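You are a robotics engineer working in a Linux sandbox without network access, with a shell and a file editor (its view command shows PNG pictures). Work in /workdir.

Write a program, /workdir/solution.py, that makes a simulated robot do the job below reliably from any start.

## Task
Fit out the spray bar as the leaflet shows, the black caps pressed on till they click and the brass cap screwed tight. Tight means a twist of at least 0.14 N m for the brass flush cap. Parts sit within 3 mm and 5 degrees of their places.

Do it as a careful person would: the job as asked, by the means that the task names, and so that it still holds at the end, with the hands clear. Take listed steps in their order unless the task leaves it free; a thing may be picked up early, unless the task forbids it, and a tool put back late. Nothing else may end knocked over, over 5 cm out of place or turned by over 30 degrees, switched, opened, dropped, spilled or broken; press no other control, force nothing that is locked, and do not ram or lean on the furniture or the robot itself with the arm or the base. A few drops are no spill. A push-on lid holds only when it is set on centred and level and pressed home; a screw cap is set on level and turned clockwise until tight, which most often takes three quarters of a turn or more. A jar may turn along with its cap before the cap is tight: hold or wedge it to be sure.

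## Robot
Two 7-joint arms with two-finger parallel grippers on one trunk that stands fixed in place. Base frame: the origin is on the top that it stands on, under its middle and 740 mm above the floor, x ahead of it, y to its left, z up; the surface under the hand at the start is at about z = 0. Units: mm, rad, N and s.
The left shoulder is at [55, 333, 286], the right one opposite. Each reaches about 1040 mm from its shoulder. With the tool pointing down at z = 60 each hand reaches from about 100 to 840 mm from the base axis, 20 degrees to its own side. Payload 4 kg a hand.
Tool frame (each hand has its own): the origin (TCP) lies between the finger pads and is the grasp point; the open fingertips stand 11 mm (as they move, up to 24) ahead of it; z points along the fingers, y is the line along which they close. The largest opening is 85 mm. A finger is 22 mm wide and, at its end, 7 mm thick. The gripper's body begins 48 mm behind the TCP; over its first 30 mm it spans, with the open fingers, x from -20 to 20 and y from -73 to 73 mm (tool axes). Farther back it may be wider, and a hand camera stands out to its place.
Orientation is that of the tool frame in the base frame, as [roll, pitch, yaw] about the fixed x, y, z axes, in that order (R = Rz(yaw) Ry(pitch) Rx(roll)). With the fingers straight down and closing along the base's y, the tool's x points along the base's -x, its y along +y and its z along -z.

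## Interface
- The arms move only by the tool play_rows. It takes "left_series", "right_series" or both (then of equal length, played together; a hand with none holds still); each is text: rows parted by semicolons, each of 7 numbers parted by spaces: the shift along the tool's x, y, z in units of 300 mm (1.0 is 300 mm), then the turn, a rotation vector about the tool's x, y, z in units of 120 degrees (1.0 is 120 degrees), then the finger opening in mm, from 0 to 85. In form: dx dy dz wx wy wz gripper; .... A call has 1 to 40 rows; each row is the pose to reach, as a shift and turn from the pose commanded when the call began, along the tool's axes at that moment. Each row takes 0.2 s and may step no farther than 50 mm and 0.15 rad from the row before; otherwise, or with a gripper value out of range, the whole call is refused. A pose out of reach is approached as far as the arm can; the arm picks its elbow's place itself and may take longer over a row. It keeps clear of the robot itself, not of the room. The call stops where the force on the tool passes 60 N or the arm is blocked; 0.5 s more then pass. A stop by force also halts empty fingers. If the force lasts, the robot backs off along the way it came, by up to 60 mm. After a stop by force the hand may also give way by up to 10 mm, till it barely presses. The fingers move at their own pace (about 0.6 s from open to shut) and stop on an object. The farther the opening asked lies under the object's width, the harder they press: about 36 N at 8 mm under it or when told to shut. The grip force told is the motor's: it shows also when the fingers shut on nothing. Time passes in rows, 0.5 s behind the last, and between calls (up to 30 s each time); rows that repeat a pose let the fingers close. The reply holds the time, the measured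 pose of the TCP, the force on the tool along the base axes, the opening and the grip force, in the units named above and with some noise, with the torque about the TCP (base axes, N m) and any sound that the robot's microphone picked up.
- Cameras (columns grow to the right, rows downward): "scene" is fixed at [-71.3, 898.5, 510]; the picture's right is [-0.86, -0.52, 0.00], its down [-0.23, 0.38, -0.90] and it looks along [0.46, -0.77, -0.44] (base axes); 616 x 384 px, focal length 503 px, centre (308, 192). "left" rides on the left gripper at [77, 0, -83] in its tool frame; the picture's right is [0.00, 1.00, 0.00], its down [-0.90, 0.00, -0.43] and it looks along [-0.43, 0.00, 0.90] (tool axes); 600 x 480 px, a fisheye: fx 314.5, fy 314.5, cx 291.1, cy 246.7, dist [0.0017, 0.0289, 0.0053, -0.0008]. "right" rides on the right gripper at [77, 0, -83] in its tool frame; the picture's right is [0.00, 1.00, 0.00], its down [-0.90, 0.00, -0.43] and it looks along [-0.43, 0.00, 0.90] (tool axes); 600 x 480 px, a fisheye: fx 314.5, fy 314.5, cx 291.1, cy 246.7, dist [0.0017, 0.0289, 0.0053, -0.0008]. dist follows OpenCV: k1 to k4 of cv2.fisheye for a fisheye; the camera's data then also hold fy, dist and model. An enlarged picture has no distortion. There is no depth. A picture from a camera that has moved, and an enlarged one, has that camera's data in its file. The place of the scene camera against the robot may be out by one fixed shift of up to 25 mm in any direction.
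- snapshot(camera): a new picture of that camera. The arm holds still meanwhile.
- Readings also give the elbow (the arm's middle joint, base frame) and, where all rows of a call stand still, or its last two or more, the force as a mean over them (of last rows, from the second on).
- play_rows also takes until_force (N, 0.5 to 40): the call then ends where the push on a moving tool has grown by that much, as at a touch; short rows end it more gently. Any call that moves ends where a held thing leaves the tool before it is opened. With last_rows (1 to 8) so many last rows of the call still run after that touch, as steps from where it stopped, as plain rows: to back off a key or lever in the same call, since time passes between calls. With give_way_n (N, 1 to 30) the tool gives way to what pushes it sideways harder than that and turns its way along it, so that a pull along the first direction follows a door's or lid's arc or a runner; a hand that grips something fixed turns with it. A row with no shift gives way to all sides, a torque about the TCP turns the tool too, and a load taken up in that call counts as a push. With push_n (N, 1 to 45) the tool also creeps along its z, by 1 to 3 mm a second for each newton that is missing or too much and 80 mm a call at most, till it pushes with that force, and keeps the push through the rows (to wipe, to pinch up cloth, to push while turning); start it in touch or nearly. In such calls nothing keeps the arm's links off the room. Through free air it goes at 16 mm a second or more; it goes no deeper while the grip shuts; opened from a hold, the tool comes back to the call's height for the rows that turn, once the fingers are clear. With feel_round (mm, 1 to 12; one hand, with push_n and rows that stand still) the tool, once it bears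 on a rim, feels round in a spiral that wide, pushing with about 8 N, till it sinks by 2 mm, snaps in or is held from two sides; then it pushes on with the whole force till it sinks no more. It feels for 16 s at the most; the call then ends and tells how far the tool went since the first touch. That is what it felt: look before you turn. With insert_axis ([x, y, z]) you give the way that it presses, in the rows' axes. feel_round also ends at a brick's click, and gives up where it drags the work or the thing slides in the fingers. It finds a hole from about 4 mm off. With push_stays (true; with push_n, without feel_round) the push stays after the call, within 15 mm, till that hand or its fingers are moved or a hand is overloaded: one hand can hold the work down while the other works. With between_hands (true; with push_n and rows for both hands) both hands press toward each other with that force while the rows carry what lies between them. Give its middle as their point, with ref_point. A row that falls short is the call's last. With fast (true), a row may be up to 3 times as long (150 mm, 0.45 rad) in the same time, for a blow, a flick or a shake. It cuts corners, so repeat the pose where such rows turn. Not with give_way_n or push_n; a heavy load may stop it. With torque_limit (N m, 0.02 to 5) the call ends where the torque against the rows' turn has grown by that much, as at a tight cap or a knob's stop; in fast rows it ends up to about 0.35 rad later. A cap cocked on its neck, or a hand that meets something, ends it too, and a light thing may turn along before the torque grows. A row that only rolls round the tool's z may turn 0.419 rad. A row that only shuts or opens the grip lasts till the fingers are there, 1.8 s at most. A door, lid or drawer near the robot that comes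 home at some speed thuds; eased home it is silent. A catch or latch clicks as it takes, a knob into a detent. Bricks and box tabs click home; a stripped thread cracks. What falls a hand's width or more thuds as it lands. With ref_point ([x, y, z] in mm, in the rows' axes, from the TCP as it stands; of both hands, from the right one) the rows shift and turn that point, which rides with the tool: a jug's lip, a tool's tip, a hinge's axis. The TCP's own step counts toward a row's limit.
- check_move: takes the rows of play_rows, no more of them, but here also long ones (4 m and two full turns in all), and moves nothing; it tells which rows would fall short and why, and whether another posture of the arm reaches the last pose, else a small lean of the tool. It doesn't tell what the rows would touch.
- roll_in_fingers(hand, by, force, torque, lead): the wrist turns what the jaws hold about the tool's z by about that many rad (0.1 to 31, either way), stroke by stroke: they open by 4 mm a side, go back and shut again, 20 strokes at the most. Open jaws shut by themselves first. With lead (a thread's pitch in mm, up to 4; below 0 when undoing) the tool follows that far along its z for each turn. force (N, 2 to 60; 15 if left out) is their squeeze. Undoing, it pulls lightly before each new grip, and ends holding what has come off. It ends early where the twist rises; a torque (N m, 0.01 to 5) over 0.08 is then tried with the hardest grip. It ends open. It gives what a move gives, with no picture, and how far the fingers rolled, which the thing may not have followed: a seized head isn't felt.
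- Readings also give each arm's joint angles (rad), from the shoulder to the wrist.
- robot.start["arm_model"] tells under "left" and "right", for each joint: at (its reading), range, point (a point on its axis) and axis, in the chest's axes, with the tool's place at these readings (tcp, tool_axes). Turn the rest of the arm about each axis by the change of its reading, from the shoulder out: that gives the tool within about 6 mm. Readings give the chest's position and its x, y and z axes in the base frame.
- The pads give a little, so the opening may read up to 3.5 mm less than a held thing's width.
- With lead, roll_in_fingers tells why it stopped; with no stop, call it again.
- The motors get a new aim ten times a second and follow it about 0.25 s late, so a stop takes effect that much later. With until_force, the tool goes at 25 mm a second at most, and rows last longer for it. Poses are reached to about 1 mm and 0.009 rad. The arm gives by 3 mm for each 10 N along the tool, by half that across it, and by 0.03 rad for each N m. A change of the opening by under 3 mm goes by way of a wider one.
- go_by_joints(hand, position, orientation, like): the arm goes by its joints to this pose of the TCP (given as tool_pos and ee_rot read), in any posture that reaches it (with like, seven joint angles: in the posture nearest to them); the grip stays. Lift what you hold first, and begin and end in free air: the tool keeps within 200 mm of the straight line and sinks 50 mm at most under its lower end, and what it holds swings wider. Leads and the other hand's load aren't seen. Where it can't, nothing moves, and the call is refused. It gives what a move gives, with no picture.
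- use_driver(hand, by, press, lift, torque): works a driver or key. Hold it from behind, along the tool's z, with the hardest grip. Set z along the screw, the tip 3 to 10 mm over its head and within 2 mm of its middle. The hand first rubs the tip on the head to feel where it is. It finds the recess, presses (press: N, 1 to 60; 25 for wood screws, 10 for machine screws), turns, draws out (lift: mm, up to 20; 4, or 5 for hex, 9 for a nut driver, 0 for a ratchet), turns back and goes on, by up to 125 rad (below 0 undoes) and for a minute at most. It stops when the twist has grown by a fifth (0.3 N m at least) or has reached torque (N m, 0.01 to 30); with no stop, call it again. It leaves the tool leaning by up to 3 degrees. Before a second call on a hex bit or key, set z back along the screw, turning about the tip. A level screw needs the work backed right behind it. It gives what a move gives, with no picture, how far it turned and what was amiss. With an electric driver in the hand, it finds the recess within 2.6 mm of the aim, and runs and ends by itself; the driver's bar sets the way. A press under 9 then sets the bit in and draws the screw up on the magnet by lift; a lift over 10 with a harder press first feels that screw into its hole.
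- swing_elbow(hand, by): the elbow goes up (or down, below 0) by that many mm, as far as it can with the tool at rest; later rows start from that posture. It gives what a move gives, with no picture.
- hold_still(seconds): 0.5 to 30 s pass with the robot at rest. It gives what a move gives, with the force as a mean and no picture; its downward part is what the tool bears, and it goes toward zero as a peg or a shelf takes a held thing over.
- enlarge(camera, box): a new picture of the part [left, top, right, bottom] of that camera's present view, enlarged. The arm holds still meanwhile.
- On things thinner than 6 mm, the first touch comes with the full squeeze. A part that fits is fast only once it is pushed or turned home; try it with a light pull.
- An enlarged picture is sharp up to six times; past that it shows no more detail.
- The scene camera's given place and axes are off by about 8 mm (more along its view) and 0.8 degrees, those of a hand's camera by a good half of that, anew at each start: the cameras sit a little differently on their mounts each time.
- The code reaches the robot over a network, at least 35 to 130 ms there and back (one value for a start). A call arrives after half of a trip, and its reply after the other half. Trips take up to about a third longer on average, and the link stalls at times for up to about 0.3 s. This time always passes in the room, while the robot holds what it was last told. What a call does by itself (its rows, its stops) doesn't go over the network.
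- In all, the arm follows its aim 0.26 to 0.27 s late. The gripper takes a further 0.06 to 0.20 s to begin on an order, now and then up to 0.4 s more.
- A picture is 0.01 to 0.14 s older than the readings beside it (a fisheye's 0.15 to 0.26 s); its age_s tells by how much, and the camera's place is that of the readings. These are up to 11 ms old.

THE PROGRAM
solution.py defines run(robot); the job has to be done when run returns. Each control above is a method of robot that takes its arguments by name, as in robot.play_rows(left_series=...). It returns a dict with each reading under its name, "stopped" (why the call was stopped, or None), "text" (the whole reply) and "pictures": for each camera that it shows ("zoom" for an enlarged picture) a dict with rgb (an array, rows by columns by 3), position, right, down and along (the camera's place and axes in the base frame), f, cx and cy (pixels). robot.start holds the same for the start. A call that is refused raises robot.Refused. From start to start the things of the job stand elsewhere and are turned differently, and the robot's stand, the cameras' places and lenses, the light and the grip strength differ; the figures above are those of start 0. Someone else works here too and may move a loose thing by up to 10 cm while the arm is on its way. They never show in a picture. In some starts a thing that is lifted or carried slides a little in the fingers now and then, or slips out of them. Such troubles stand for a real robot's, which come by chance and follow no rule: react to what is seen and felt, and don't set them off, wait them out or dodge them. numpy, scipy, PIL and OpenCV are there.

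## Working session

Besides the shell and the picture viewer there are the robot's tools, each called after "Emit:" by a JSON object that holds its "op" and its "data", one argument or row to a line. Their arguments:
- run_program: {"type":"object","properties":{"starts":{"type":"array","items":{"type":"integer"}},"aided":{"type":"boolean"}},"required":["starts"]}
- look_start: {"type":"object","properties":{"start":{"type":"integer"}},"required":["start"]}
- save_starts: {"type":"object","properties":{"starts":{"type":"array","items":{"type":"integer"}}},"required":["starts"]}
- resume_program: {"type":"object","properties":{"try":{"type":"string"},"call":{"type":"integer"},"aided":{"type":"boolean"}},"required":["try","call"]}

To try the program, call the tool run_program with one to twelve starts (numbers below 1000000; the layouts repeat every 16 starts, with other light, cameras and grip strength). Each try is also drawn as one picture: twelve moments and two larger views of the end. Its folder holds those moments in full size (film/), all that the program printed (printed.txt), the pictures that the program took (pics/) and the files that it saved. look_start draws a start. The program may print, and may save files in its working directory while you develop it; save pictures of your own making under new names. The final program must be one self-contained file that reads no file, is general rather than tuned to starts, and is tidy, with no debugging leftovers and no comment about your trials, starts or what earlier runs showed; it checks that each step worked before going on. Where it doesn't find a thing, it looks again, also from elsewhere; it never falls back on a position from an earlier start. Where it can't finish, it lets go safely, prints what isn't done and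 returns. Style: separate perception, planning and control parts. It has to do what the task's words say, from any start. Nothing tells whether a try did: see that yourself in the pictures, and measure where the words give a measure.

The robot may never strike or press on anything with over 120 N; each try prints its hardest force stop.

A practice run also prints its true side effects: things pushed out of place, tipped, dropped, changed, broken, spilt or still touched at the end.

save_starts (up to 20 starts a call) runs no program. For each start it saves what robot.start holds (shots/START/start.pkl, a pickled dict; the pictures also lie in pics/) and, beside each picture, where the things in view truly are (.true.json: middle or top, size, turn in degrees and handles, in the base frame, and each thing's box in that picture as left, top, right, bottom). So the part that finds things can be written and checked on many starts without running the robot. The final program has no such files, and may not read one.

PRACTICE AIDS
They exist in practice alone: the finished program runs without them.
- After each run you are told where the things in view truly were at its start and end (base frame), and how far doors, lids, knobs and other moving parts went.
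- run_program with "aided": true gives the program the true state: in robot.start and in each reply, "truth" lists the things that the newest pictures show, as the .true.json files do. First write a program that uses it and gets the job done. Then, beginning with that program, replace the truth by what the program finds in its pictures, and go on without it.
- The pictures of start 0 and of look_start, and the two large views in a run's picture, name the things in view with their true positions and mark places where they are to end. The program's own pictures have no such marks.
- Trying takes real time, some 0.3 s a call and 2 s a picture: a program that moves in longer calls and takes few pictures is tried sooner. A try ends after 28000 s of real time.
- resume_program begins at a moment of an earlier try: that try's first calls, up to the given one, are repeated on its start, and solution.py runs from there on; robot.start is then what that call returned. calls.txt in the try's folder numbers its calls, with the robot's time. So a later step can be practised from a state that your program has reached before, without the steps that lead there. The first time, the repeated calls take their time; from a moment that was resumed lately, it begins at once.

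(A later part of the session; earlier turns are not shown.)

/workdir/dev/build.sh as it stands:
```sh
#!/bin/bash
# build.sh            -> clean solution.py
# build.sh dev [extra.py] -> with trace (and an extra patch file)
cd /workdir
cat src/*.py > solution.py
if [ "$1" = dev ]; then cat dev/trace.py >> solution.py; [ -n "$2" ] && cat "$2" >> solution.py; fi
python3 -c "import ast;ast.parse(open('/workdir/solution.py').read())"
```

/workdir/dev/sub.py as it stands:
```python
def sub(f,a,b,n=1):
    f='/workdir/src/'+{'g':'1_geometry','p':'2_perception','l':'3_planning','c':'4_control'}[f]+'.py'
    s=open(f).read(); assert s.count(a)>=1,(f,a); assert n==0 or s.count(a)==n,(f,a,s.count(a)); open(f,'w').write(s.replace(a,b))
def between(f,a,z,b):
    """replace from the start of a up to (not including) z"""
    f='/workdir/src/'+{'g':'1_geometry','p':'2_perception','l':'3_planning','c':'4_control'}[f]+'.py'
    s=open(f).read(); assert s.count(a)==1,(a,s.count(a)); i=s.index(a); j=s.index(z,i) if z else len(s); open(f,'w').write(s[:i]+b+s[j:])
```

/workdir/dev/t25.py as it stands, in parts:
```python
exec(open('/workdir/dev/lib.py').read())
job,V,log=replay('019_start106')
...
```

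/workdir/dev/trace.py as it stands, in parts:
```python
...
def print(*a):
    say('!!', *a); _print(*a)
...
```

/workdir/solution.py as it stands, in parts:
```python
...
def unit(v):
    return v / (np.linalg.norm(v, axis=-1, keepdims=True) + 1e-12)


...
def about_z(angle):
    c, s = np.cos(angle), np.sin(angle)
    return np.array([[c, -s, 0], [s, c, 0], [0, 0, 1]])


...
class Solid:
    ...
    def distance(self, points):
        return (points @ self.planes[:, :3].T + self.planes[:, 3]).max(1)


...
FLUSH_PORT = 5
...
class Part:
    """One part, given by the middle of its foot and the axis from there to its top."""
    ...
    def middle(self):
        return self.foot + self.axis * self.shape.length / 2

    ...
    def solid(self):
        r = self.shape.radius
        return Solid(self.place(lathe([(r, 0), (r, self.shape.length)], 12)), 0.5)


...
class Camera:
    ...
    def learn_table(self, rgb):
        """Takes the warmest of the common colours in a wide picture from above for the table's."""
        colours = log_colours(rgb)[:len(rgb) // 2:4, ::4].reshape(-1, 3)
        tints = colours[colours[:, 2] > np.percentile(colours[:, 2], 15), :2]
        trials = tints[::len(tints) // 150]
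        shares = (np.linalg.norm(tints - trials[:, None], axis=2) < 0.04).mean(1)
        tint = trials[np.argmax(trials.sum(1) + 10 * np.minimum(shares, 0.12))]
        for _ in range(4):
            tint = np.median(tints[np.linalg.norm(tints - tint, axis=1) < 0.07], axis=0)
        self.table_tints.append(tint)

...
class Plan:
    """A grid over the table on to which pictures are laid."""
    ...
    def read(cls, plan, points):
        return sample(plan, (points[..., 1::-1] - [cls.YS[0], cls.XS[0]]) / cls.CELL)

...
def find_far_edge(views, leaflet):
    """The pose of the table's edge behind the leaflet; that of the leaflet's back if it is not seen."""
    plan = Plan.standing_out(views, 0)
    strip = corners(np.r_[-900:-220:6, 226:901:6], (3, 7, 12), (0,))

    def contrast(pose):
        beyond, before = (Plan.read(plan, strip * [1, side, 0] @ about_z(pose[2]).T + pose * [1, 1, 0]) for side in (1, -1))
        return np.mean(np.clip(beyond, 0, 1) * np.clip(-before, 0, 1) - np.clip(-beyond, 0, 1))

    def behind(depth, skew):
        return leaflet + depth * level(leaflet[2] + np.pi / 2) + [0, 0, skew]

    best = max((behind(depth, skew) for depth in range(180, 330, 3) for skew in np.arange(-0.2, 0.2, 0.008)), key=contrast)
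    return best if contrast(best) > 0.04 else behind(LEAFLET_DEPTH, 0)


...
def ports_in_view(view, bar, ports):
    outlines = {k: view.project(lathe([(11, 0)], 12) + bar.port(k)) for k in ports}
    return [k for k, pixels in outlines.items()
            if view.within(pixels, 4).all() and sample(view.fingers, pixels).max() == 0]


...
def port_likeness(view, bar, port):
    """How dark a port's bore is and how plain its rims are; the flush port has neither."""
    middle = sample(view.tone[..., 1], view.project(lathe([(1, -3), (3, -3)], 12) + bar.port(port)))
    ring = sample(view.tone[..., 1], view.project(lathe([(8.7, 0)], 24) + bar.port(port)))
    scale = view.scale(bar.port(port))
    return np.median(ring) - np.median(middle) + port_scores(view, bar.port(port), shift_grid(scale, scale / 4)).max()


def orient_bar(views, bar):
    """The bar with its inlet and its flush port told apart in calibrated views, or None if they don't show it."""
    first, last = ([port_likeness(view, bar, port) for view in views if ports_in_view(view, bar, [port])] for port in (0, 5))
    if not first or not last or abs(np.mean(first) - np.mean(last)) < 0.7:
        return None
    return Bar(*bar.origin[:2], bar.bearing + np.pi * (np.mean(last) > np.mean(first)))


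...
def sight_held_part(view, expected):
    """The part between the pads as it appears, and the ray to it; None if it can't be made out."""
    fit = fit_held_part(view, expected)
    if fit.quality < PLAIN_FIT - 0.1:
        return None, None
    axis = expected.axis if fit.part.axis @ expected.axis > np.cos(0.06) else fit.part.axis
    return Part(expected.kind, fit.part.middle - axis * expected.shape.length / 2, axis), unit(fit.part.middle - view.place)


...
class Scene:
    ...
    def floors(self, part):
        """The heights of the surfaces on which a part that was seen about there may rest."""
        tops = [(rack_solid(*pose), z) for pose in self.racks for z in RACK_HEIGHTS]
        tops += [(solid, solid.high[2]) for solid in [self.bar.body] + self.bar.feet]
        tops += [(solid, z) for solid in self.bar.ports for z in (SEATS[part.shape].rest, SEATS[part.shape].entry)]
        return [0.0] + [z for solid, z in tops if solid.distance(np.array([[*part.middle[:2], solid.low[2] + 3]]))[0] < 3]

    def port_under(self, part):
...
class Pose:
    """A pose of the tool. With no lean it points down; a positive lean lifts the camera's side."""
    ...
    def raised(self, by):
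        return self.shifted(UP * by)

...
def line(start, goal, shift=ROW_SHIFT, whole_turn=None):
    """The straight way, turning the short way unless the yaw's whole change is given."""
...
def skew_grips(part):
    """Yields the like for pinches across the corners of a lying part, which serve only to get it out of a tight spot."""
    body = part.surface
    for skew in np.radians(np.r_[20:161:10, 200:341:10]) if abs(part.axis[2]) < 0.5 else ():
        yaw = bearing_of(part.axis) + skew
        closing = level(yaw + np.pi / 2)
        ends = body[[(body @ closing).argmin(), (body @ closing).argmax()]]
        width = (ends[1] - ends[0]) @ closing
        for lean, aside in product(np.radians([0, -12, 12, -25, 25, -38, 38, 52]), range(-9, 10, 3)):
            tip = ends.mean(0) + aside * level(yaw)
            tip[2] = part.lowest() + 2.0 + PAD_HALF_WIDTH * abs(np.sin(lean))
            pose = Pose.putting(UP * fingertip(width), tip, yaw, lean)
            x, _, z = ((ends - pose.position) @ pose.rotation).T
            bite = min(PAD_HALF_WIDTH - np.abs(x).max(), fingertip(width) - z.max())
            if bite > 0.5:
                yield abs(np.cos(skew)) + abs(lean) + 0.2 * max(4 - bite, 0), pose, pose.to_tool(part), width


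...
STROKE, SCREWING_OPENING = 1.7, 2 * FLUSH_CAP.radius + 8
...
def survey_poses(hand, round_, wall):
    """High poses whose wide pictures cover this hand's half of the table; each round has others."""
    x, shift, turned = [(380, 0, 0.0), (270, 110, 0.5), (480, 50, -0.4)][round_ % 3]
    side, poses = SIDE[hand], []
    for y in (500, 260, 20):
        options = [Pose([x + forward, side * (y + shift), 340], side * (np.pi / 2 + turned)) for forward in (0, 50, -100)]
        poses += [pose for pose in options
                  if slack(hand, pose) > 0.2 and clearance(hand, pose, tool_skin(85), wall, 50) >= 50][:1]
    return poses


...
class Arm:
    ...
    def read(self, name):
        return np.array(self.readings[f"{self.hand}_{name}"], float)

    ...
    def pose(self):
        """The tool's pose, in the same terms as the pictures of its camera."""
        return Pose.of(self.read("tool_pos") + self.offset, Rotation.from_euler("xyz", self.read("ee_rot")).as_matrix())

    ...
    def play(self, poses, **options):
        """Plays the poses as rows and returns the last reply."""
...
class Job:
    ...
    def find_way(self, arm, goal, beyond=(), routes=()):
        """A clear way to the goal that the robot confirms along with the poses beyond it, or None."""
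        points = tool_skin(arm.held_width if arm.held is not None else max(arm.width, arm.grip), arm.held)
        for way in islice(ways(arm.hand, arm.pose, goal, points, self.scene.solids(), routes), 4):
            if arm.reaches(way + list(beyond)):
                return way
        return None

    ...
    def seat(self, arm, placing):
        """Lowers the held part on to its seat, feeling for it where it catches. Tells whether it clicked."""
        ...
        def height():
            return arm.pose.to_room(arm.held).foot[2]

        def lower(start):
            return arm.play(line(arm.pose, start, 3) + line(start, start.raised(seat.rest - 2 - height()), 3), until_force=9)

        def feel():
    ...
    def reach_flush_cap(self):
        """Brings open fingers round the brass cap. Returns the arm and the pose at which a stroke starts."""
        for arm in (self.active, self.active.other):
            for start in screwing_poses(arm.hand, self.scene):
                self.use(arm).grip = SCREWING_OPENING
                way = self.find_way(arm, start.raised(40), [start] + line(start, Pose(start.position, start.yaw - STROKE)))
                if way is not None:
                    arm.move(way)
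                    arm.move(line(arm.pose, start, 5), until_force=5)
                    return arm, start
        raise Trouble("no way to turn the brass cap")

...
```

```bash
cd /workdir; cp -r src /tmp/src_before_cosm; cat > /tmp/cosm.py <<'EOF'
import sys; sys.path.insert(0,'/workdir/dev')
from sub import *
sub('p','''        trials = tints[::len(tints) // 150]
        shares = (np.linalg.norm(tints - trials[:, None], axis=2) < 0.04).mean(1)
        tint = trials[np.argmax(trials.sum(1) + 10 * np.minimum(shares, 0.12))]''',
'''        candidates = tints[::len(tints) // 150]
        shares = (np.linalg.norm(tints - candidates[:, None], axis=2) < 0.04).mean(1)
        tint = candidates[np.argmax(candidates.sum(1) + 10 * np.minimum(shares, 0.12))]''')
sub('p','''        beyond, before = (Plan.read(plan, strip * [1, side, 0] @ about_z(pose[2]).T + pose * [1, 1, 0]) for side in (1, -1))
''','''        beyond, before = (Plan.read(plan, strip * [1, side, 0] @ about_z(pose[2]).T + pose * [1, 1, 0])
                          for side in (1, -1))
''')
sub('p','''    best = max((behind(depth, skew) for depth in range(180, 330, 3) for skew in np.arange(-0.2, 0.2, 0.008)), key=contrast)
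''','''    poses = (behind(depth, skew) for depth in range(180, 330, 3) for skew in np.arange(-0.2, 0.2, 0.008))
    best = max(poses, key=contrast)
''')
sub('p','''    first, last = ([port_likeness(view, bar, port) for view in views if ports_in_view(view, bar, [port])] for port in (0, 5))
''','''    first, last = ([port_likeness(view, bar, port) for view in views if ports_in_view(view, bar, [port])]
                   for port in (0, FLUSH_PORT))
''')
sub('p','''    return Part(expected.kind, fit.part.middle - axis * expected.shape.length / 2, axis), unit(fit.part.middle - view.place)
''','''    middle = fit.part.middle
    return Part(expected.kind, middle - axis * expected.shape.length / 2, axis), unit(middle - view.place)
''')
sub('p','''        return [0.0] + [z for solid, z in tops if solid.distance(np.array([[*part.middle[:2], solid.low[2] + 3]]))[0] < 3]
''','''        x, y = part.middle[:2]
        return [0.0] + [z for solid, z in tops if solid.distance(np.array([[x, y, solid.low[2] + 3]]))[0] < 3]
''')
sub('l','''    """Yields the like for pinches across the corners of a lying part, which serve only to get it out of a tight spot."""''',
'''    """Yields the like for pinches across a lying part's corners, which serve only to get it out of a tight spot."""''')
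sub('l','''        options = [Pose([x + forward, side * (y + shift), 340], side * (np.pi / 2 + turned)) for forward in (0, 50, -100)]
''','''        options = [Pose([x + forward, side * (y + shift), 340], side * (np.pi / 2 + turned))
                   for forward in (0, 50, -100)]
''')
sub('c','''            return arm.play(line(arm.pose, start, 3) + line(start, start.raised(seat.rest - 2 - height()), 3), until_force=9)
''','''            end = start.raised(seat.rest - 2 - height())
            return arm.play(line(arm.pose, start, 3) + line(start, end, 3), until_force=9)
''')
sub('c','''                way = self.find_way(arm, start.raised(40), [start] + line(start, Pose(start.position, start.yaw - STROKE)))
''','''                stroke = [start] + line(start, Pose(start.position, start.yaw - STROKE))
                way = self.find_way(arm, start.raised(40), stroke)
''')
EOF
python3 /tmp/cosm.py && dev/build.sh && awk 'length > 120 {print FILENAME": "FNR": "length": "$0}' solution.py; python3 -m pyflakes solution.py 2>&1 | head; diff -r /tmp/src_before_cosm src | grep -c '^[<>]'; python3 -c "
import importlib.util,sys
s=importlib.util.spec_from_file_location('sol','/workdir/solution.py');m=importlib.util.module_from_spec(s);s.loader.exec_module(m);print('ok')"; grep -n -i "start [0-9]\|trial\|debug\|TODO\|open(\|pickle\|truth" solution.py; md5sum solution.py
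```

```text
python3.13: No module named pyflakes
32
ok
dcb9ae68c524adbfc1623552090873ae  solution.py
```

Emit:
{"op": "run_program", "data": {
  "starts": [1000,1001,1002,1003,1004,1005,1006,1007,1008,1009,1010,1011]
}}

```text
start 1000: the program ran to its end; ended at 672 s after 501 calls; force stops 0; side effects: none; picture: runs/030_start1000/film.png
truly, at the start (base frame, mm): nozzle strainer middle [557.0, 468.0, 15.0], turned 102.0 degrees; red nozzle tip middle [378.0, -419.0, 13.0], turned 29.0 degrees; nozzle strainer middle [551.0, 372.0, 15.0], turned -172.0 degrees; blue nozzle tip middle [346.0, -370.0, 13.0], turned 4.0 degrees; nozzle strainer middle [146.0, 330.0, 15.0], turned -116.0 degrees; yellow nozzle tip middle [266.0, 94.0, 13.0], turned 152.0 degrees; nozzle strainer middle [425.0, -21.0, 15.0], turned -153.0 degrees; blue nozzle tip middle [273.0, -230.0, 13.0], turned 130.0 degrees; nozzle strainer middle [430.0, 73.0, 15.0], turned 79.0 degrees; red nozzle tip middle [603.0, -145.0, 13.0], turned -82.0 degrees; quick cap middle [192.0, 89.0, 13.0], turned -60.0 degrees; quick cap middle [127.0, 273.0, 13.0], turned -106.0 degrees; quick cap middle [238.0, 187.0, 13.0], turned 91.0 degrees; quick cap middle [357.0, -72.0, 13.0], turned 153.0 degrees; quick cap middle [169.0, -228.0, 13.0], turned -57.0 degrees; brass flush cap middle [184.0, 27.0, 11.0], turned 157.0 degrees
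truly, at the end (base frame, mm): nozzle strainer middle [315.0, 149.0, 59.0], turned 103.0 degrees; red nozzle tip middle [315.0, 195.0, 79.0], turned -151.0 degrees; blue nozzle tip middle [315.0, 149.0, 79.0], turned 4.0 degrees; yellow nozzle tip middle [315.0, 102.0, 79.0], turned 62.0 degrees; blue nozzle tip middle [315.0, 58.0, 79.0], turned 155.0 degrees; red nozzle tip middle [315.0, 11.0, 79.0], turned -97.0 degrees; quick cap middle [315.0, 103.0, 67.0], turned -60.0 degrees; quick cap middle [315.0, 149.0, 67.0], turned -136.0 degrees; quick cap middle [315.0, 195.0, 67.0], turned 166.0 degrees; quick cap middle [315.0, 11.0, 67.0], turned 78.0 degrees; quick cap middle [315.0, 57.0, 67.0], turned -52.0 degrees; brass flush cap middle [315.0, -35.0, 65.0], turned 137.0 degrees; strainer holder middle [435.0, 380.0, 12.0], turned -90.0 degrees; nozzle holder middle [435.0, -220.0, 8.0], turned -90.0 degrees
The spray bar is fitted out; the brass cap took a twist of 0.35 N m.

start 1001: the program ran to its end; ended at 645 s after 540 calls; force stops 0; side effects: none; picture: runs/030_start1001/film.png
truly, at the start (base frame, mm): nozzle strainer middle [319.0, 287.0, 15.0], turned -158.0 degrees; red nozzle tip middle [490.0, -134.0, 13.0], turned -153.0 degrees; nozzle strainer middle [521.0, 284.0, 15.0], turned -60.0 degrees; blue nozzle tip middle [456.0, 28.0, 13.0], turned -119.0 degrees; nozzle strainer middle [209.0, 181.0, 15.0], turned -8.0 degrees; yellow nozzle tip middle [101.0, -174.0, 13.0], turned -103.0 degrees; nozzle strainer middle [253.0, 36.0, 15.0], turned 45.0 degrees; blue nozzle tip middle [546.0, -241.0, 13.0], turned 124.0 degrees; nozzle strainer middle [397.0, 37.0, 15.0], turned 164.0 degrees; red nozzle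 tip middle [300.0, -400.0, 13.0], turned 126.0 degrees; quick cap middle [172.0, 320.0, 13.0], turned 144.0 degrees; quick cap middle [177.0, -25.0, 13.0], turned 141.0 degrees; quick cap middle [510.0, 487.0, 13.0], turned -54.0 degrees; quick cap middle [411.0, -21.0, 13.0], turned -61.0 degrees; quick cap middle [365.0, -209.0, 13.0], turned -145.0 degrees; brass flush cap middle [441.0, -93.0, 11.0], turned -4.0 degrees
truly, at the end (base frame, mm): red nozzle tip middle [315.0, -39.0, 79.0], turned 148.0 degrees; blue nozzle tip middle [315.0, 7.0, 79.0], turned -120.0 degrees; yellow nozzle tip middle [315.0, 53.0, 79.0], turned -88.0 degrees; blue nozzle tip middle [315.0, 100.0, 79.0], turned 171.0 degrees; red nozzle tip middle [315.0, 146.0, 79.0], turned 93.0 degrees; quick cap middle [315.0, 145.0, 67.0], turned 75.0 degrees; quick cap middle [315.0, 7.0, 67.0], turned 139.0 degrees; quick cap middle [315.0, 99.0, 67.0], turned -54.0 degrees; quick cap middle [315.0, -39.0, 67.0], turned -61.0 degrees; quick cap middle [315.0, 53.0, 67.0], turned -166.0 degrees; brass flush cap middle [315.0, -85.0, 65.0], turned 2.0 degrees; strainer holder middle [435.0, 330.0, 12.0], turned -90.0 degrees; nozzle holder middle [435.0, -270.0, 8.0], turned -90.0 degrees
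Trying again: the blue tip slipped out of the fingers
The spray bar is fitted out; the brass cap took a twist of 0.20 N m.

start 1002: the program ran to its end; ended at 411 s after 299 calls; force stops 0; side effects: none; picture: runs/030_start1002/film.png
truly, at the start (base frame, mm): nozzle strainer middle [162.0, 282.0, 15.0], turned 124.0 degrees; red nozzle tip middle [217.0, -153.0, 13.0], turned -109.0 degrees; nozzle strainer middle [375.0, 108.0, 15.0], turned -99.0 degrees; blue nozzle tip middle [383.0, 46.0, 13.0], turned 152.0 degrees; nozzle strainer middle [94.0, 513.0, 15.0], turned -77.0 degrees; yellow nozzle tip middle [204.0, -110.0, 13.0], turned 149.0 degrees; nozzle strainer middle [354.0, 540.0, 8.0], turned -72.0 degrees; blue nozzle tip middle [384.0, -271.0, 13.0], turned 157.0 degrees; nozzle strainer middle [314.0, 285.0, 15.0], turned 128.0 degrees; red nozzle tip middle [308.0, 12.0, 13.0], turned -31.0 degrees; quick cap middle [342.0, 234.0, 13.0], turned -146.0 degrees; quick cap middle [226.0, 397.0, 13.0], turned 116.0 degrees; quick cap middle [484.0, 531.0, 13.0], turned 88.0 degrees; quick cap middle [311.0, 173.0, 13.0], turned -10.0 degrees; quick cap middle [178.0, 89.0, 13.0], turned 169.0 degrees; brass flush cap middle [132.0, -132.0, 11.0], turned -44.0 degrees
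truly, at the end (base frame, mm): nozzle strainer middle [215.0, 199.0, 59.0], turned 63.0 degrees; red nozzle tip middle [217.0, -153.0, 13.0], turned -109.0 degrees; nozzle strainer middle [215.0, 107.0, 59.0], turned 41.0 degrees; blue nozzle tip middle [383.0, 46.0, 13.0], turned 152.0 degrees; nozzle strainer middle [64.0, 383.0, 9.0], turned 172.0 degrees; yellow nozzle tip middle [204.0, -110.0, 13.0], turned 149.0 degrees; nozzle strainer middle [215.0, 62.0, 59.0], turned 37.0 degrees; blue nozzle tip middle [384.0, -271.0, 13.0], turned 157.0 degrees; nozzle strainer middle [215.0, 153.0, 59.0], turned 129.0 degrees; red nozzle tip middle [308.0, 12.0, 13.0], turned -31.0 degrees; quick cap middle [342.0, 234.0, 13.0], turned -146.0 degrees; quick cap middle [226.0, 397.0, 13.0], turned 116.0 degrees; quick cap middle [484.0, 531.0, 13.0], turned 88.0 degrees; quick cap middle [311.0, 173.0, 13.0], turned -10.0 degrees; quick cap middle [178.0, 89.0, 13.0], turned 169.0 degrees; brass flush cap middle [132.0, -132.0, 11.0], turned -44.0 degrees
Trying again: the fingers missed the strainer
Trying again: the strainer slipped out of the fingers
Trying again: a strainer is no longer where it was
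Stopping: no strainer was found.
Not done: strainer on port 5, red tip on port 1, blue tip on port 2, yellow tip on port 3, blue tip on port 4, red tip on port 5, black cap on port 1, black cap on port 2, black cap on port 3, black cap on port 4, black cap on port 5, brass cap on port 6, tightening the brass cap.

start 1003: the program ran to its end; ended at 678 s after 521 calls; force stops 0; side effects: none; picture: runs/030_start1003/film.png
truly, at the start (base frame, mm): nozzle strainer middle [298.0, 340.0, 15.0], turned 4.0 degrees; red nozzle tip middle [301.0, -301.0, 9.0], turned -126.0 degrees; nozzle strainer middle [318.0, 147.0, 15.0], turned 128.0 degrees; blue nozzle tip middle [240.0, -445.0, 13.0], turned -95.0 degrees; nozzle strainer middle [472.0, 446.0, 15.0], turned 36.0 degrees; yellow nozzle tip middle [500.0, -172.0, 13.0], turned -107.0 degrees; nozzle strainer middle [375.0, 166.0, 15.0], turned -149.0 degrees; blue nozzle tip middle [295.0, 42.0, 13.0], turned 133.0 degrees; nozzle strainer middle [390.0, 89.0, 15.0], turned 176.0 degrees; red nozzle tip middle [236.0, -216.0, 13.0], turned -4.0 degrees; quick cap middle [366.0, -9.0, 13.0], turned -170.0 degrees; quick cap middle [317.0, 285.0, 13.0], turned -13.0 degrees; quick cap middle [338.0, 540.0, 13.0], turned -98.0 degrees; quick cap middle [496.0, -285.0, 13.0], turned -85.0 degrees; quick cap middle [235.0, -160.0, 13.0], turned -30.0 degrees; brass flush cap middle [241.0, -326.0, 11.0], turned -150.0 degrees
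truly, at the end (base frame, mm): red nozzle tip middle [264.0, 145.0, 79.0], turned -10.0 degrees; blue nozzle tip middle [265.0, 100.0, 79.0], turned -156.0 degrees; yellow nozzle tip middle [265.0, 52.0, 79.0], turned -106.0 degrees; blue nozzle tip middle [265.0, 7.0, 79.0], turned -137.0 degrees; red nozzle tip middle [265.0, -39.0, 79.0], turned 47.0 degrees; quick cap middle [265.0, 7.0, 67.0], turned -76.0 degrees; quick cap middle [265.0, 145.0, 67.0], turned -58.0 degrees; quick cap middle [265.0, 99.0, 67.0], turned -99.0 degrees; quick cap middle [265.0, 53.0, 67.0], turned -85.0 degrees; quick cap middle [265.0, -39.0, 67.0], turned -45.0 degrees; brass flush cap middle [265.0, -85.0, 65.0], turned -81.0 degrees; strainer holder middle [385.0, 330.0, 12.0], turned -90.0 degrees; nozzle holder middle [354.0, -251.0, 8.0], turned -83.0 degrees; leaflet middle [537.0, 153.0, 133.0], turned -91.0 degrees
The spray bar is fitted out; the brass cap took a twist of 0.25 N m.

start 1004: the program ran to its end; ended at 651 s after 512 calls; force stops 0; side effects: none; picture: runs/030_start1004/film.png
truly, at the start (base frame, mm): nozzle strainer middle [84.0, -67.0, 15.0], turned -97.0 degrees; red nozzle tip middle [519.0, -354.0, 13.0], turned -165.0 degrees; nozzle strainer middle [197.0, -145.0, 15.0], turned 49.0 degrees; blue nozzle tip middle [274.0, -388.0, 13.0], turned -146.0 degrees; nozzle strainer middle [270.0, -241.0, 15.0], turned 112.0 degrees; yellow nozzle tip middle [422.0, -149.0, 13.0], turned -118.0 degrees; nozzle strainer middle [358.0, -216.0, 15.0], turned -77.0 degrees; blue nozzle tip middle [595.0, -523.0, 13.0], turned -59.0 degrees; nozzle strainer middle [190.0, -36.0, 15.0], turned 109.0 degrees; red nozzle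 tip middle [718.0, -248.0, 13.0], turned -121.0 degrees; quick cap middle [329.0, -7.0, 13.0], turned -114.0 degrees; quick cap middle [-28.0, -158.0, 13.0], turned 107.0 degrees; quick cap middle [452.0, -208.0, 13.0], turned -151.0 degrees; quick cap middle [401.0, -493.0, 13.0], turned -55.0 degrees; quick cap middle [293.0, -323.0, 13.0], turned 3.0 degrees; brass flush cap middle [301.0, -424.0, 11.0], turned -70.0 degrees
truly, at the end (base frame, mm): nozzle strainer middle [259.0, -167.0, 59.0], turned -62.0 degrees; red nozzle tip middle [356.0, -264.0, 79.0], turned -163.0 degrees; nozzle strainer middle [356.0, -264.0, 59.0], turned 140.0 degrees; blue nozzle tip middle [323.0, -232.0, 79.0], turned -171.0 degrees; nozzle strainer middle [291.0, -199.0, 59.0], turned -164.0 degrees; yellow nozzle tip middle [291.0, -199.0, 79.0], turned -75.0 degrees; nozzle strainer middle [323.0, -232.0, 59.0], turned -167.0 degrees; blue nozzle tip middle [259.0, -167.0, 79.0], turned -58.0 degrees; nozzle strainer middle [226.0, -134.0, 59.0], turned 128.0 degrees; red nozzle tip middle [226.0, -134.0, 79.0], turned 170.0 degrees; quick cap middle [226.0, -134.0, 67.0], turned -68.0 degrees; quick cap middle [259.0, -167.0, 67.0], turned 12.0 degrees; quick cap middle [324.0, -232.0, 67.0], turned -150.0 degrees; quick cap middle [291.0, -199.0, 67.0], turned -57.0 degrees; quick cap middle [356.0, -264.0, 67.0], turned -57.0 degrees; brass flush cap middle [389.0, -297.0, 65.0], turned -35.0 degrees
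The spray bar is fitted out; the brass cap took a twist of 0.27 N m.

start 1005: the program ran to its end; ended at 617 s after 497 calls; force stops 0; side effects: none; picture: runs/030_start1005/film.png
truly, at the start (base frame, mm): nozzle strainer middle [180.0, 142.0, 15.0], turned -168.0 degrees; red nozzle tip middle [185.0, -87.0, 13.0], turned 160.0 degrees; nozzle strainer middle [372.0, 428.0, 15.0], turned -175.0 degrees; blue nozzle tip middle [349.0, -265.0, 13.0], turned -91.0 degrees; nozzle strainer middle [560.0, 177.0, 15.0], turned -76.0 degrees; yellow nozzle tip middle [415.0, -139.0, 13.0], turned -104.0 degrees; nozzle strainer middle [235.0, 30.0, 15.0], turned 180.0 degrees; blue nozzle tip middle [310.0, -425.0, 13.0], turned 26.0 degrees; nozzle strainer middle [347.0, 370.0, 15.0], turned 105.0 degrees; red nozzle tip middle [254.0, -214.0, 13.0], turned -131.0 degrees; quick cap middle [211.0, 382.0, 13.0], turned -76.0 degrees; quick cap middle [477.0, 56.0, 13.0], turned 22.0 degrees; quick cap middle [368.0, 203.0, 13.0], turned 71.0 degrees; quick cap middle [341.0, 135.0, 13.0], turned -110.0 degrees; quick cap middle [215.0, -16.0, 13.0], turned 12.0 degrees; brass flush cap middle [438.0, -50.0, 11.0], turned -48.0 degrees
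truly, at the end (base frame, mm): red nozzle tip middle [315.0, -90.0, 79.0], turned 157.0 degrees; blue nozzle tip middle [315.0, -44.0, 79.0], turned -91.0 degrees; yellow nozzle tip middle [315.0, 3.0, 79.0], turned -103.0 degrees; blue nozzle tip middle [315.0, 49.0, 79.0], turned 27.0 degrees; red nozzle tip middle [315.0, 94.0, 79.0], turned -109.0 degrees; quick cap middle [315.0, -89.0, 67.0], turned -14.0 degrees; quick cap middle [315.0, 49.0, 67.0], turned -22.0 degrees; quick cap middle [315.0, -43.0, 67.0], turned 116.0 degrees; quick cap middle [315.0, 95.0, 67.0], turned -36.0 degrees; quick cap middle [315.0, 3.0, 67.0], turned 12.0 degrees; brass flush cap middle [315.0, -135.0, 65.0], turned -48.0 degrees; nozzle holder middle [435.0, -320.0, 8.0], turned -90.0 degrees; strainer holder middle [435.0, 280.0, 12.0], turned -90.0 degrees
The spray bar is fitted out; the brass cap took a twist of 0.26 N m.

start 1006: the program ran to its end; ended at 670 s after 509 calls; force stops 0; side effects: none; picture: runs/030_start1006/film.png
truly, at the start (base frame, mm): nozzle strainer middle [243.0, 223.0, 15.0], turned -94.0 degrees; red nozzle tip middle [216.0, -278.0, 13.0], turned 171.0 degrees; nozzle strainer middle [248.0, 105.0, 15.0], turned -43.0 degrees; blue nozzle tip middle [140.0, -305.0, 13.0], turned -153.0 degrees; nozzle strainer middle [133.0, 133.0, 15.0], turned 173.0 degrees; yellow nozzle tip middle [127.0, -450.0, 13.0], turned 34.0 degrees; nozzle strainer middle [268.0, 262.0, 15.0], turned -4.0 degrees; blue nozzle tip middle [187.0, -410.0, 13.0], turned 156.0 degrees; nozzle strainer middle [288.0, -58.0, 15.0], turned 29.0 degrees; red nozzle tip middle [257.0, -249.0, 13.0], turned 174.0 degrees; quick cap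 middle [151.0, -52.0, 13.0], turned -5.0 degrees; quick cap middle [508.0, 352.0, 13.0], turned 175.0 degrees; quick cap middle [348.0, 27.0, 13.0], turned -128.0 degrees; quick cap middle [130.0, -170.0, 13.0], turned -48.0 degrees; quick cap middle [479.0, -297.0, 13.0], turned 61.0 degrees; brass flush cap middle [201.0, -232.0, 11.0], turned -88.0 degrees
truly, at the end (base frame, mm): blue nozzle tip middle [215.0, -43.0, 79.0], turned -88.0 degrees; red nozzle tip middle [215.0, -89.0, 79.0], turned -117.0 degrees; quick cap middle [215.0, -43.0, 67.0], turned 102.0 degrees; quick cap middle [215.0, 95.0, 67.0], turned -165.0 degrees; quick cap middle [215.0, 49.0, 67.0], turned -133.0 degrees; quick cap middle [215.0, -89.0, 67.0], turned -47.0 degrees; quick cap middle [215.0, 3.0, 67.0], turned 12.0 degrees; brass flush cap middle [215.0, -135.0, 65.0], turned -48.0 degrees; nozzle holder middle [335.0, -320.0, 8.0], turned -90.0 degrees; strainer holder middle [335.0, 280.0, 12.0], turned -90.0 degrees
The spray bar is fitted out; the brass cap took a twist of 0.32 N m.

start 1007: the program ran to its end; ended at 678 s after 514 calls; force stops 0; side effects: none; picture: runs/030_start1007/film.png
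truly, at the start (base frame, mm): nozzle strainer middle [274.0, 387.0, 15.0], turned -88.0 degrees; red nozzle tip middle [284.0, -173.0, 13.0], turned -62.0 degrees; nozzle strainer middle [290.0, 333.0, 15.0], turned -84.0 degrees; blue nozzle tip middle [372.0, 191.0, 13.0], turned -155.0 degrees; nozzle strainer middle [200.0, 276.0, 15.0], turned -127.0 degrees; yellow nozzle tip middle [301.0, -98.0, 13.0], turned 47.0 degrees; nozzle strainer middle [383.0, 307.0, 15.0], turned 178.0 degrees; blue nozzle tip middle [257.0, 171.0, 13.0], turned -40.0 degrees; nozzle strainer middle [431.0, 196.0, 15.0], turned 38.0 degrees; red nozzle tip middle [367.0, -81.0, 13.0], turned 157.0 degrees; quick cap middle [538.0, 567.0, 13.0], turned 101.0 degrees; quick cap middle [414.0, 140.0, 13.0], turned -102.0 degrees; quick cap middle [460.0, 290.0, 13.0], turned 153.0 degrees; quick cap middle [241.0, 79.0, 13.0], turned -126.0 degrees; quick cap middle [226.0, -73.0, 13.0], turned -3.0 degrees; brass flush cap middle [566.0, -141.0, 11.0], turned -52.0 degrees
truly, at the end (base frame, mm): red nozzle tip middle [315.0, 295.0, 79.0], turned -62.0 degrees; blue nozzle tip middle [315.0, 249.0, 79.0], turned -79.0 degrees; yellow nozzle tip middle [315.0, 204.0, 79.0], turned 86.0 degrees; blue nozzle tip middle [315.0, 157.0, 79.0], turned 35.0 degrees; red nozzle tip middle [315.0, 110.0, 79.0], turned 158.0 degrees; quick cap middle [315.0, 295.0, 67.0], turned 102.0 degrees; quick cap middle [315.0, 203.0, 67.0], turned -102.0 degrees; quick cap middle [315.0, 249.0, 67.0], turned 152.0 degrees; quick cap middle [315.0, 111.0, 67.0], turned -67.0 degrees; quick cap middle [315.0, 157.0, 67.0], turned -3.0 degrees; brass flush cap middle [315.0, 65.0, 65.0], turned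 -71.0 degrees; strainer holder middle [435.0, 480.0, 12.0], turned -90.0 degrees
Trying again: the brass cap is not under the hand
The spray bar is fitted out; the brass cap took a twist of 0.25 N m.

start 1008: the program ran to its end; ended at 618 s after 513 calls; force stops 0; side effects: none; picture: runs/030_start1008/film.png
truly, at the start (base frame, mm): nozzle strainer middle [532.0, 480.0, 15.0], turned -9.0 degrees; red nozzle tip middle [490.0, -219.0, 13.0], turned 134.0 degrees; nozzle strainer middle [389.0, 186.0, 15.0], turned 126.0 degrees; blue nozzle tip middle [222.0, -199.0, 13.0], turned -164.0 degrees; nozzle strainer middle [472.0, 270.0, 15.0], turned 165.0 degrees; yellow nozzle tip middle [181.0, 162.0, 13.0], turned 44.0 degrees; nozzle strainer middle [524.0, 427.0, 15.0], turned -73.0 degrees; blue nozzle tip middle [493.0, -62.0, 13.0], turned -25.0 degrees; nozzle strainer middle [192.0, 446.0, 15.0], turned -54.0 degrees; red nozzle tip middle [399.0, 14.0, 13.0], turned 171.0 degrees; quick cap middle [455.0, 141.0, 13.0], turned -102.0 degrees; quick cap middle [366.0, 130.0, 13.0], turned -6.0 degrees; quick cap middle [263.0, 141.0, 13.0], turned -171.0 degrees; quick cap middle [435.0, 78.0, 13.0], turned -97.0 degrees; quick cap middle [232.0, 55.0, 13.0], turned -85.0 degrees; brass flush cap middle [252.0, -157.0, 11.0], turned 177.0 degrees
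truly, at the end (base frame, mm): blue nozzle tip middle [315.0, 200.0, 79.0], turned 66.0 degrees; yellow nozzle tip middle [315.0, 153.0, 79.0], turned 14.0 degrees; blue nozzle tip middle [315.0, 107.0, 79.0], turned 20.0 degrees; red nozzle tip middle [315.0, 61.0, 79.0], turned 171.0 degrees; quick cap middle [315.0, 245.0, 67.0], turned -103.0 degrees; quick cap middle [315.0, 153.0, 67.0], turned 84.0 degrees; quick cap middle [315.0, 199.0, 67.0], turned -81.0 degrees; quick cap middle [315.0, 107.0, 67.0], turned -98.0 degrees; quick cap middle [315.0, 61.0, 67.0], turned -114.0 degrees; brass flush cap middle [315.0, 15.0, 65.0], turned 157.0 degrees; strainer holder middle [435.0, 430.0, 12.0], turned -90.0 degrees
The spray bar is fitted out; the brass cap took a twist of 0.25 N m.

start 1009: the program ran to its end; ended at 647 s after 513 calls; force stops 0; side effects: none; picture: runs/030_start1009/film.png
truly, at the start (base frame, mm): nozzle strainer middle [134.0, 269.0, 15.0], turned -98.0 degrees; red nozzle tip middle [313.0, -265.0, 13.0], turned 115.0 degrees; nozzle strainer middle [176.0, 272.0, 15.0], turned 36.0 degrees; blue nozzle tip middle [435.0, -68.0, 13.0], turned -116.0 degrees; nozzle strainer middle [345.0, 346.0, 15.0], turned -131.0 degrees; yellow nozzle tip middle [196.0, 96.0, 13.0], turned -77.0 degrees; nozzle strainer middle [368.0, 236.0, 9.0], turned 96.0 degrees; blue nozzle tip middle [323.0, -97.0, 13.0], turned -17.0 degrees; nozzle strainer middle [364.0, 115.0, 15.0], turned 177.0 degrees; red nozzle tip middle [351.0, -40.0, 13.0], turned -9.0 degrees; quick cap middle [574.0, 509.0, 13.0], turned -170.0 degrees; quick cap middle [126.0, 29.0, 13.0], turned -105.0 degrees; quick cap middle [304.0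, 511.0, 13.0], turned -24.0 degrees; quick cap middle [371.0, 44.0, 13.0], turned 105.0 degrees; quick cap middle [522.0, -290.0, 13.0], turned 126.0 degrees; brass flush cap middle [121.0, -223.0, 11.0], turned -2.0 degrees
truly, at the end (base frame, mm): red nozzle tip middle [265.0, 196.0, 79.0], turned -48.0 degrees; blue nozzle tip middle [265.0, 149.0, 79.0], turned -100.0 degrees; yellow nozzle tip middle [265.0, 103.0, 79.0], turned -41.0 degrees; blue nozzle tip middle [265.0, 56.0, 79.0], turned -18.0 degrees; quick cap middle [265.0, 195.0, 67.0], turned -170.0 degrees; quick cap middle [265.0, 57.0, 67.0], turned -18.0 degrees; quick cap middle [265.0, 149.0, 67.0], turned -23.0 degrees; quick cap middle [265.0, 11.0, 67.0], turned 89.0 degrees; quick cap middle [265.0, 103.0, 67.0], turned 126.0 degrees; brass flush cap middle [265.0, -35.0, 65.0], turned 22.0 degrees; strainer holder middle [405.0, 312.0, 12.0], turned -87.0 degrees; nozzle holder middle [385.0, -220.0, 8.0], turned -90.0 degrees
Trying again: the strainer is not under the hand
The spray bar is fitted out; the brass cap took a twist of 0.27 N m.

start 1010: the program ran to its end; ended at 671 s after 539 calls; force stops 0; side effects: none; picture: runs/030_start1010/film.png
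truly, at the start (base frame, mm): nozzle strainer middle [628.0, 319.0, 15.0], turned -137.0 degrees; red nozzle tip middle [531.0, -347.0, 13.0], turned 3.0 degrees; nozzle strainer middle [425.0, -53.0, 15.0], turned 102.0 degrees; blue nozzle tip middle [274.0, -433.0, 13.0], turned 65.0 degrees; nozzle strainer middle [101.0, 220.0, 15.0], turned -108.0 degrees; yellow nozzle tip middle [136.0, -151.0, 13.0], turned 157.0 degrees; nozzle strainer middle [265.0, 213.0, 15.0], turned 123.0 degrees; blue nozzle tip middle [407.0, -134.0, 13.0], turned -137.0 degrees; nozzle strainer middle [282.0, 30.0, 15.0], turned 55.0 degrees; red nozzle tip middle [541.0, -244.0, 13.0], turned 146.0 degrees; quick cap middle [122.0, 111.0, 13.0], turned -24.0 degrees; quick cap middle [326.0, 444.0, 13.0], turned -170.0 degrees; quick cap middle [180.0, 262.0, 13.0], turned -165.0 degrees; quick cap middle [224.0, -57.0, 13.0], turned 38.0 degrees; quick cap middle [321.0, -206.0, 13.0], turned 109.0 degrees; brass flush cap middle [299.0, -344.0, 11.0], turned -140.0 degrees
truly, at the end (base frame, mm): red nozzle tip middle [315.0, 96.0, 79.0], turned 5.0 degrees; blue nozzle tip middle [315.0, 50.0, 79.0], turned 50.0 degrees; yellow nozzle tip middle [315.0, 4.0, 79.0], turned 151.0 degrees; blue nozzle tip middle [315.0, -43.0, 79.0], turned -137.0 degrees; red nozzle tip middle [315.0, -89.0, 79.0], turned 146.0 degrees; quick cap middle [315.0, 49.0, 67.0], turned -64.0 degrees; quick cap middle [315.0, 3.0, 67.0], turned -169.0 degrees; quick cap middle [315.0, 95.0, 67.0], turned 175.0 degrees; quick cap middle [315.0, -43.0, 67.0], turned 23.0 degrees; quick cap middle [315.0, -89.0, 67.0], turned 108.0 degrees; brass flush cap middle [315.0, -135.0, 65.0], turned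 -96.0 degrees; nozzle holder middle [435.0, -320.0, 8.0], turned -90.0 degrees; strainer holder middle [435.0, 280.0, 12.0], turned -90.0 degrees
The spray bar is fitted out; the brass cap took a twist of 0.26 N m.

start 1011: the program ran to its end; ended at 651 s after 533 calls; force stops 0; side effects: none; picture: runs/030_start1011/film.png
truly, at the start (base frame, mm): nozzle strainer middle [558.0, 437.0, 15.0], turned 157.0 degrees; red nozzle tip middle [324.0, -166.0, 13.0], turned -112.0 degrees; nozzle strainer middle [330.0, 447.0, 15.0], turned -102.0 degrees; blue nozzle tip middle [246.0, -41.0, 13.0], turned -119.0 degrees; nozzle strainer middle [383.0, 213.0, 15.0], turned 155.0 degrees; yellow nozzle tip middle [343.0, -10.0, 13.0], turned -152.0 degrees; nozzle strainer middle [453.0, 199.0, 15.0], turned 28.0 degrees; blue nozzle tip middle [506.0, -90.0, 13.0], turned -92.0 degrees; nozzle strainer middle [413.0, 284.0, 15.0], turned 147.0 degrees; red nozzle tip middle [289.0, -58.0, 13.0], turned -7.0 degrees; quick cap middle [418.0, 104.0, 13.0], turned 112.0 degrees; quick cap middle [192.0, 336.0, 13.0], turned 36.0 degrees; quick cap middle [280.0, 375.0, 13.0], turned 17.0 degrees; quick cap middle [266.0, 199.0, 13.0], turned 119.0 degrees; quick cap middle [118.0, -73.0, 13.0], turned -57.0 degrees; brass flush cap middle [332.0, -300.0, 11.0], turned -162.0 degrees
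truly, at the end (base frame, mm): red nozzle tip middle [315.0, 295.0, 79.0], turned -94.0 degrees; blue nozzle tip middle [315.0, 158.0, 79.0], turned -149.0 degrees; yellow nozzle tip middle [315.0, 202.0, 79.0], turned -155.0 degrees; blue nozzle tip middle [315.0, 249.0, 79.0], turned -106.0 degrees; nozzle strainer middle [315.0, 249.0, 59.0], turned 145.0 degrees; red nozzle tip middle [315.0, 111.0, 79.0], turned -6.0 degrees; quick cap middle [315.0, 111.0, 67.0], turned 111.0 degrees; quick cap middle [315.0, 249.0, 67.0], turned 106.0 degrees; quick cap middle [315.0, 295.0, 67.0], turned -43.0 degrees; quick cap middle [315.0, 203.0, 67.0], turned 29.0 degrees; quick cap middle [315.0, 157.0, 67.0], turned -152.0 degrees; brass flush cap middle [315.0, 65.0, 65.0], turned -177.0 degrees; strainer holder middle [435.0, 480.0, 12.0], turned -90.0 degrees
The spray bar is fitted out; the brass cap took a twist of 0.27 N m.
```

View /workdir/runs/030_start1002/film.png

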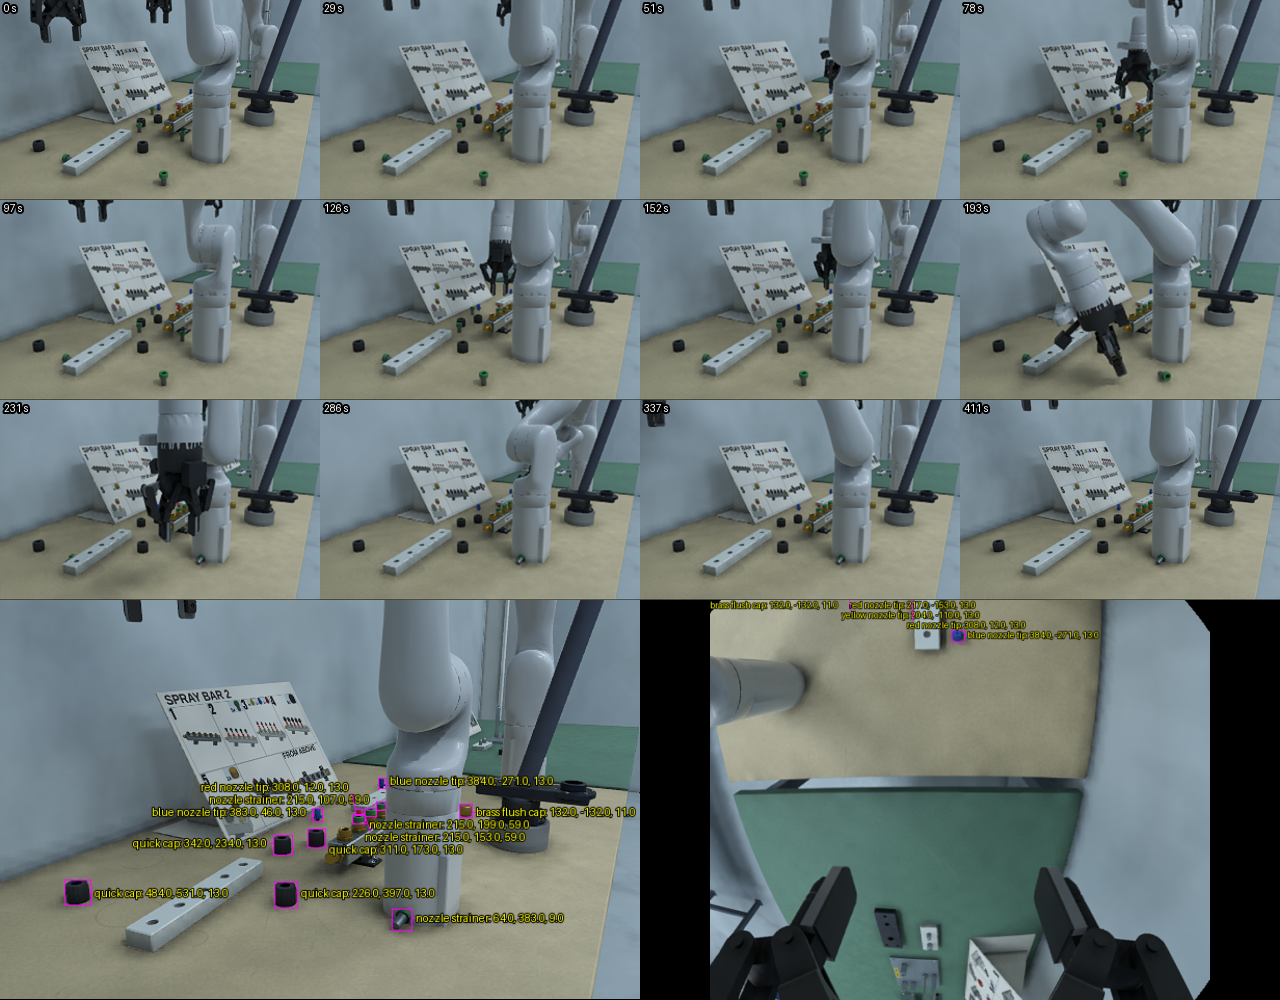

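```bash
cd /workdir; cp solution.py /tmp/solution_030.py; cp -r src /tmp/src_030; ls runs/030_start1002 runs/030_start1002/pics | head -60; cut -c1-170 runs/030_start1002/calls.txt | sed -n 1,5p; wc -l runs/030_start1002/calls.txt
```

```text
runs/030_start1002:
calls.txt
film
film.png
pics
printed.txt
solution.py

runs/030_start1002/pics:
000_left.json
000_left.png
000_right.json
000_right.png
000_scene.json
000_scene.png
010_left.json
010_left.png
013_left.json
013_left.png
017_left.json
017_left.png
022_right.json
022_right.png
026_right.json
026_right.png
029_right.json
029_right.png
033_zoom.json
033_zoom.png
038_zoom.json
038_zoom.png
042_zoom.json
042_zoom.png
045_zoom.json
045_zoom.png
049_zoom.json
049_zoom.png
055_zoom.json
055_zoom.png
059_zoom.json
059_zoom.png
062_zoom.json
062_zoom.png
065_zoom.json
065_zoom.png
069_zoom.json
069_zoom.png
073_left.json
073_left.png
074_zoom.json
074_zoom.png
084_zoom.json
084_zoom.png
088_zoom.json
088_zoom.png
093_zoom.json
093_zoom.png
099_zoom.json
099_zoom.png
102_right.json
1 2.9 s play_rows
2 8.0 s play_rows
3 11.6 s play_rows
4 12.5 s play_rows
5 15.9 s play_rows
299 runs/030_start1002/calls.txt
```

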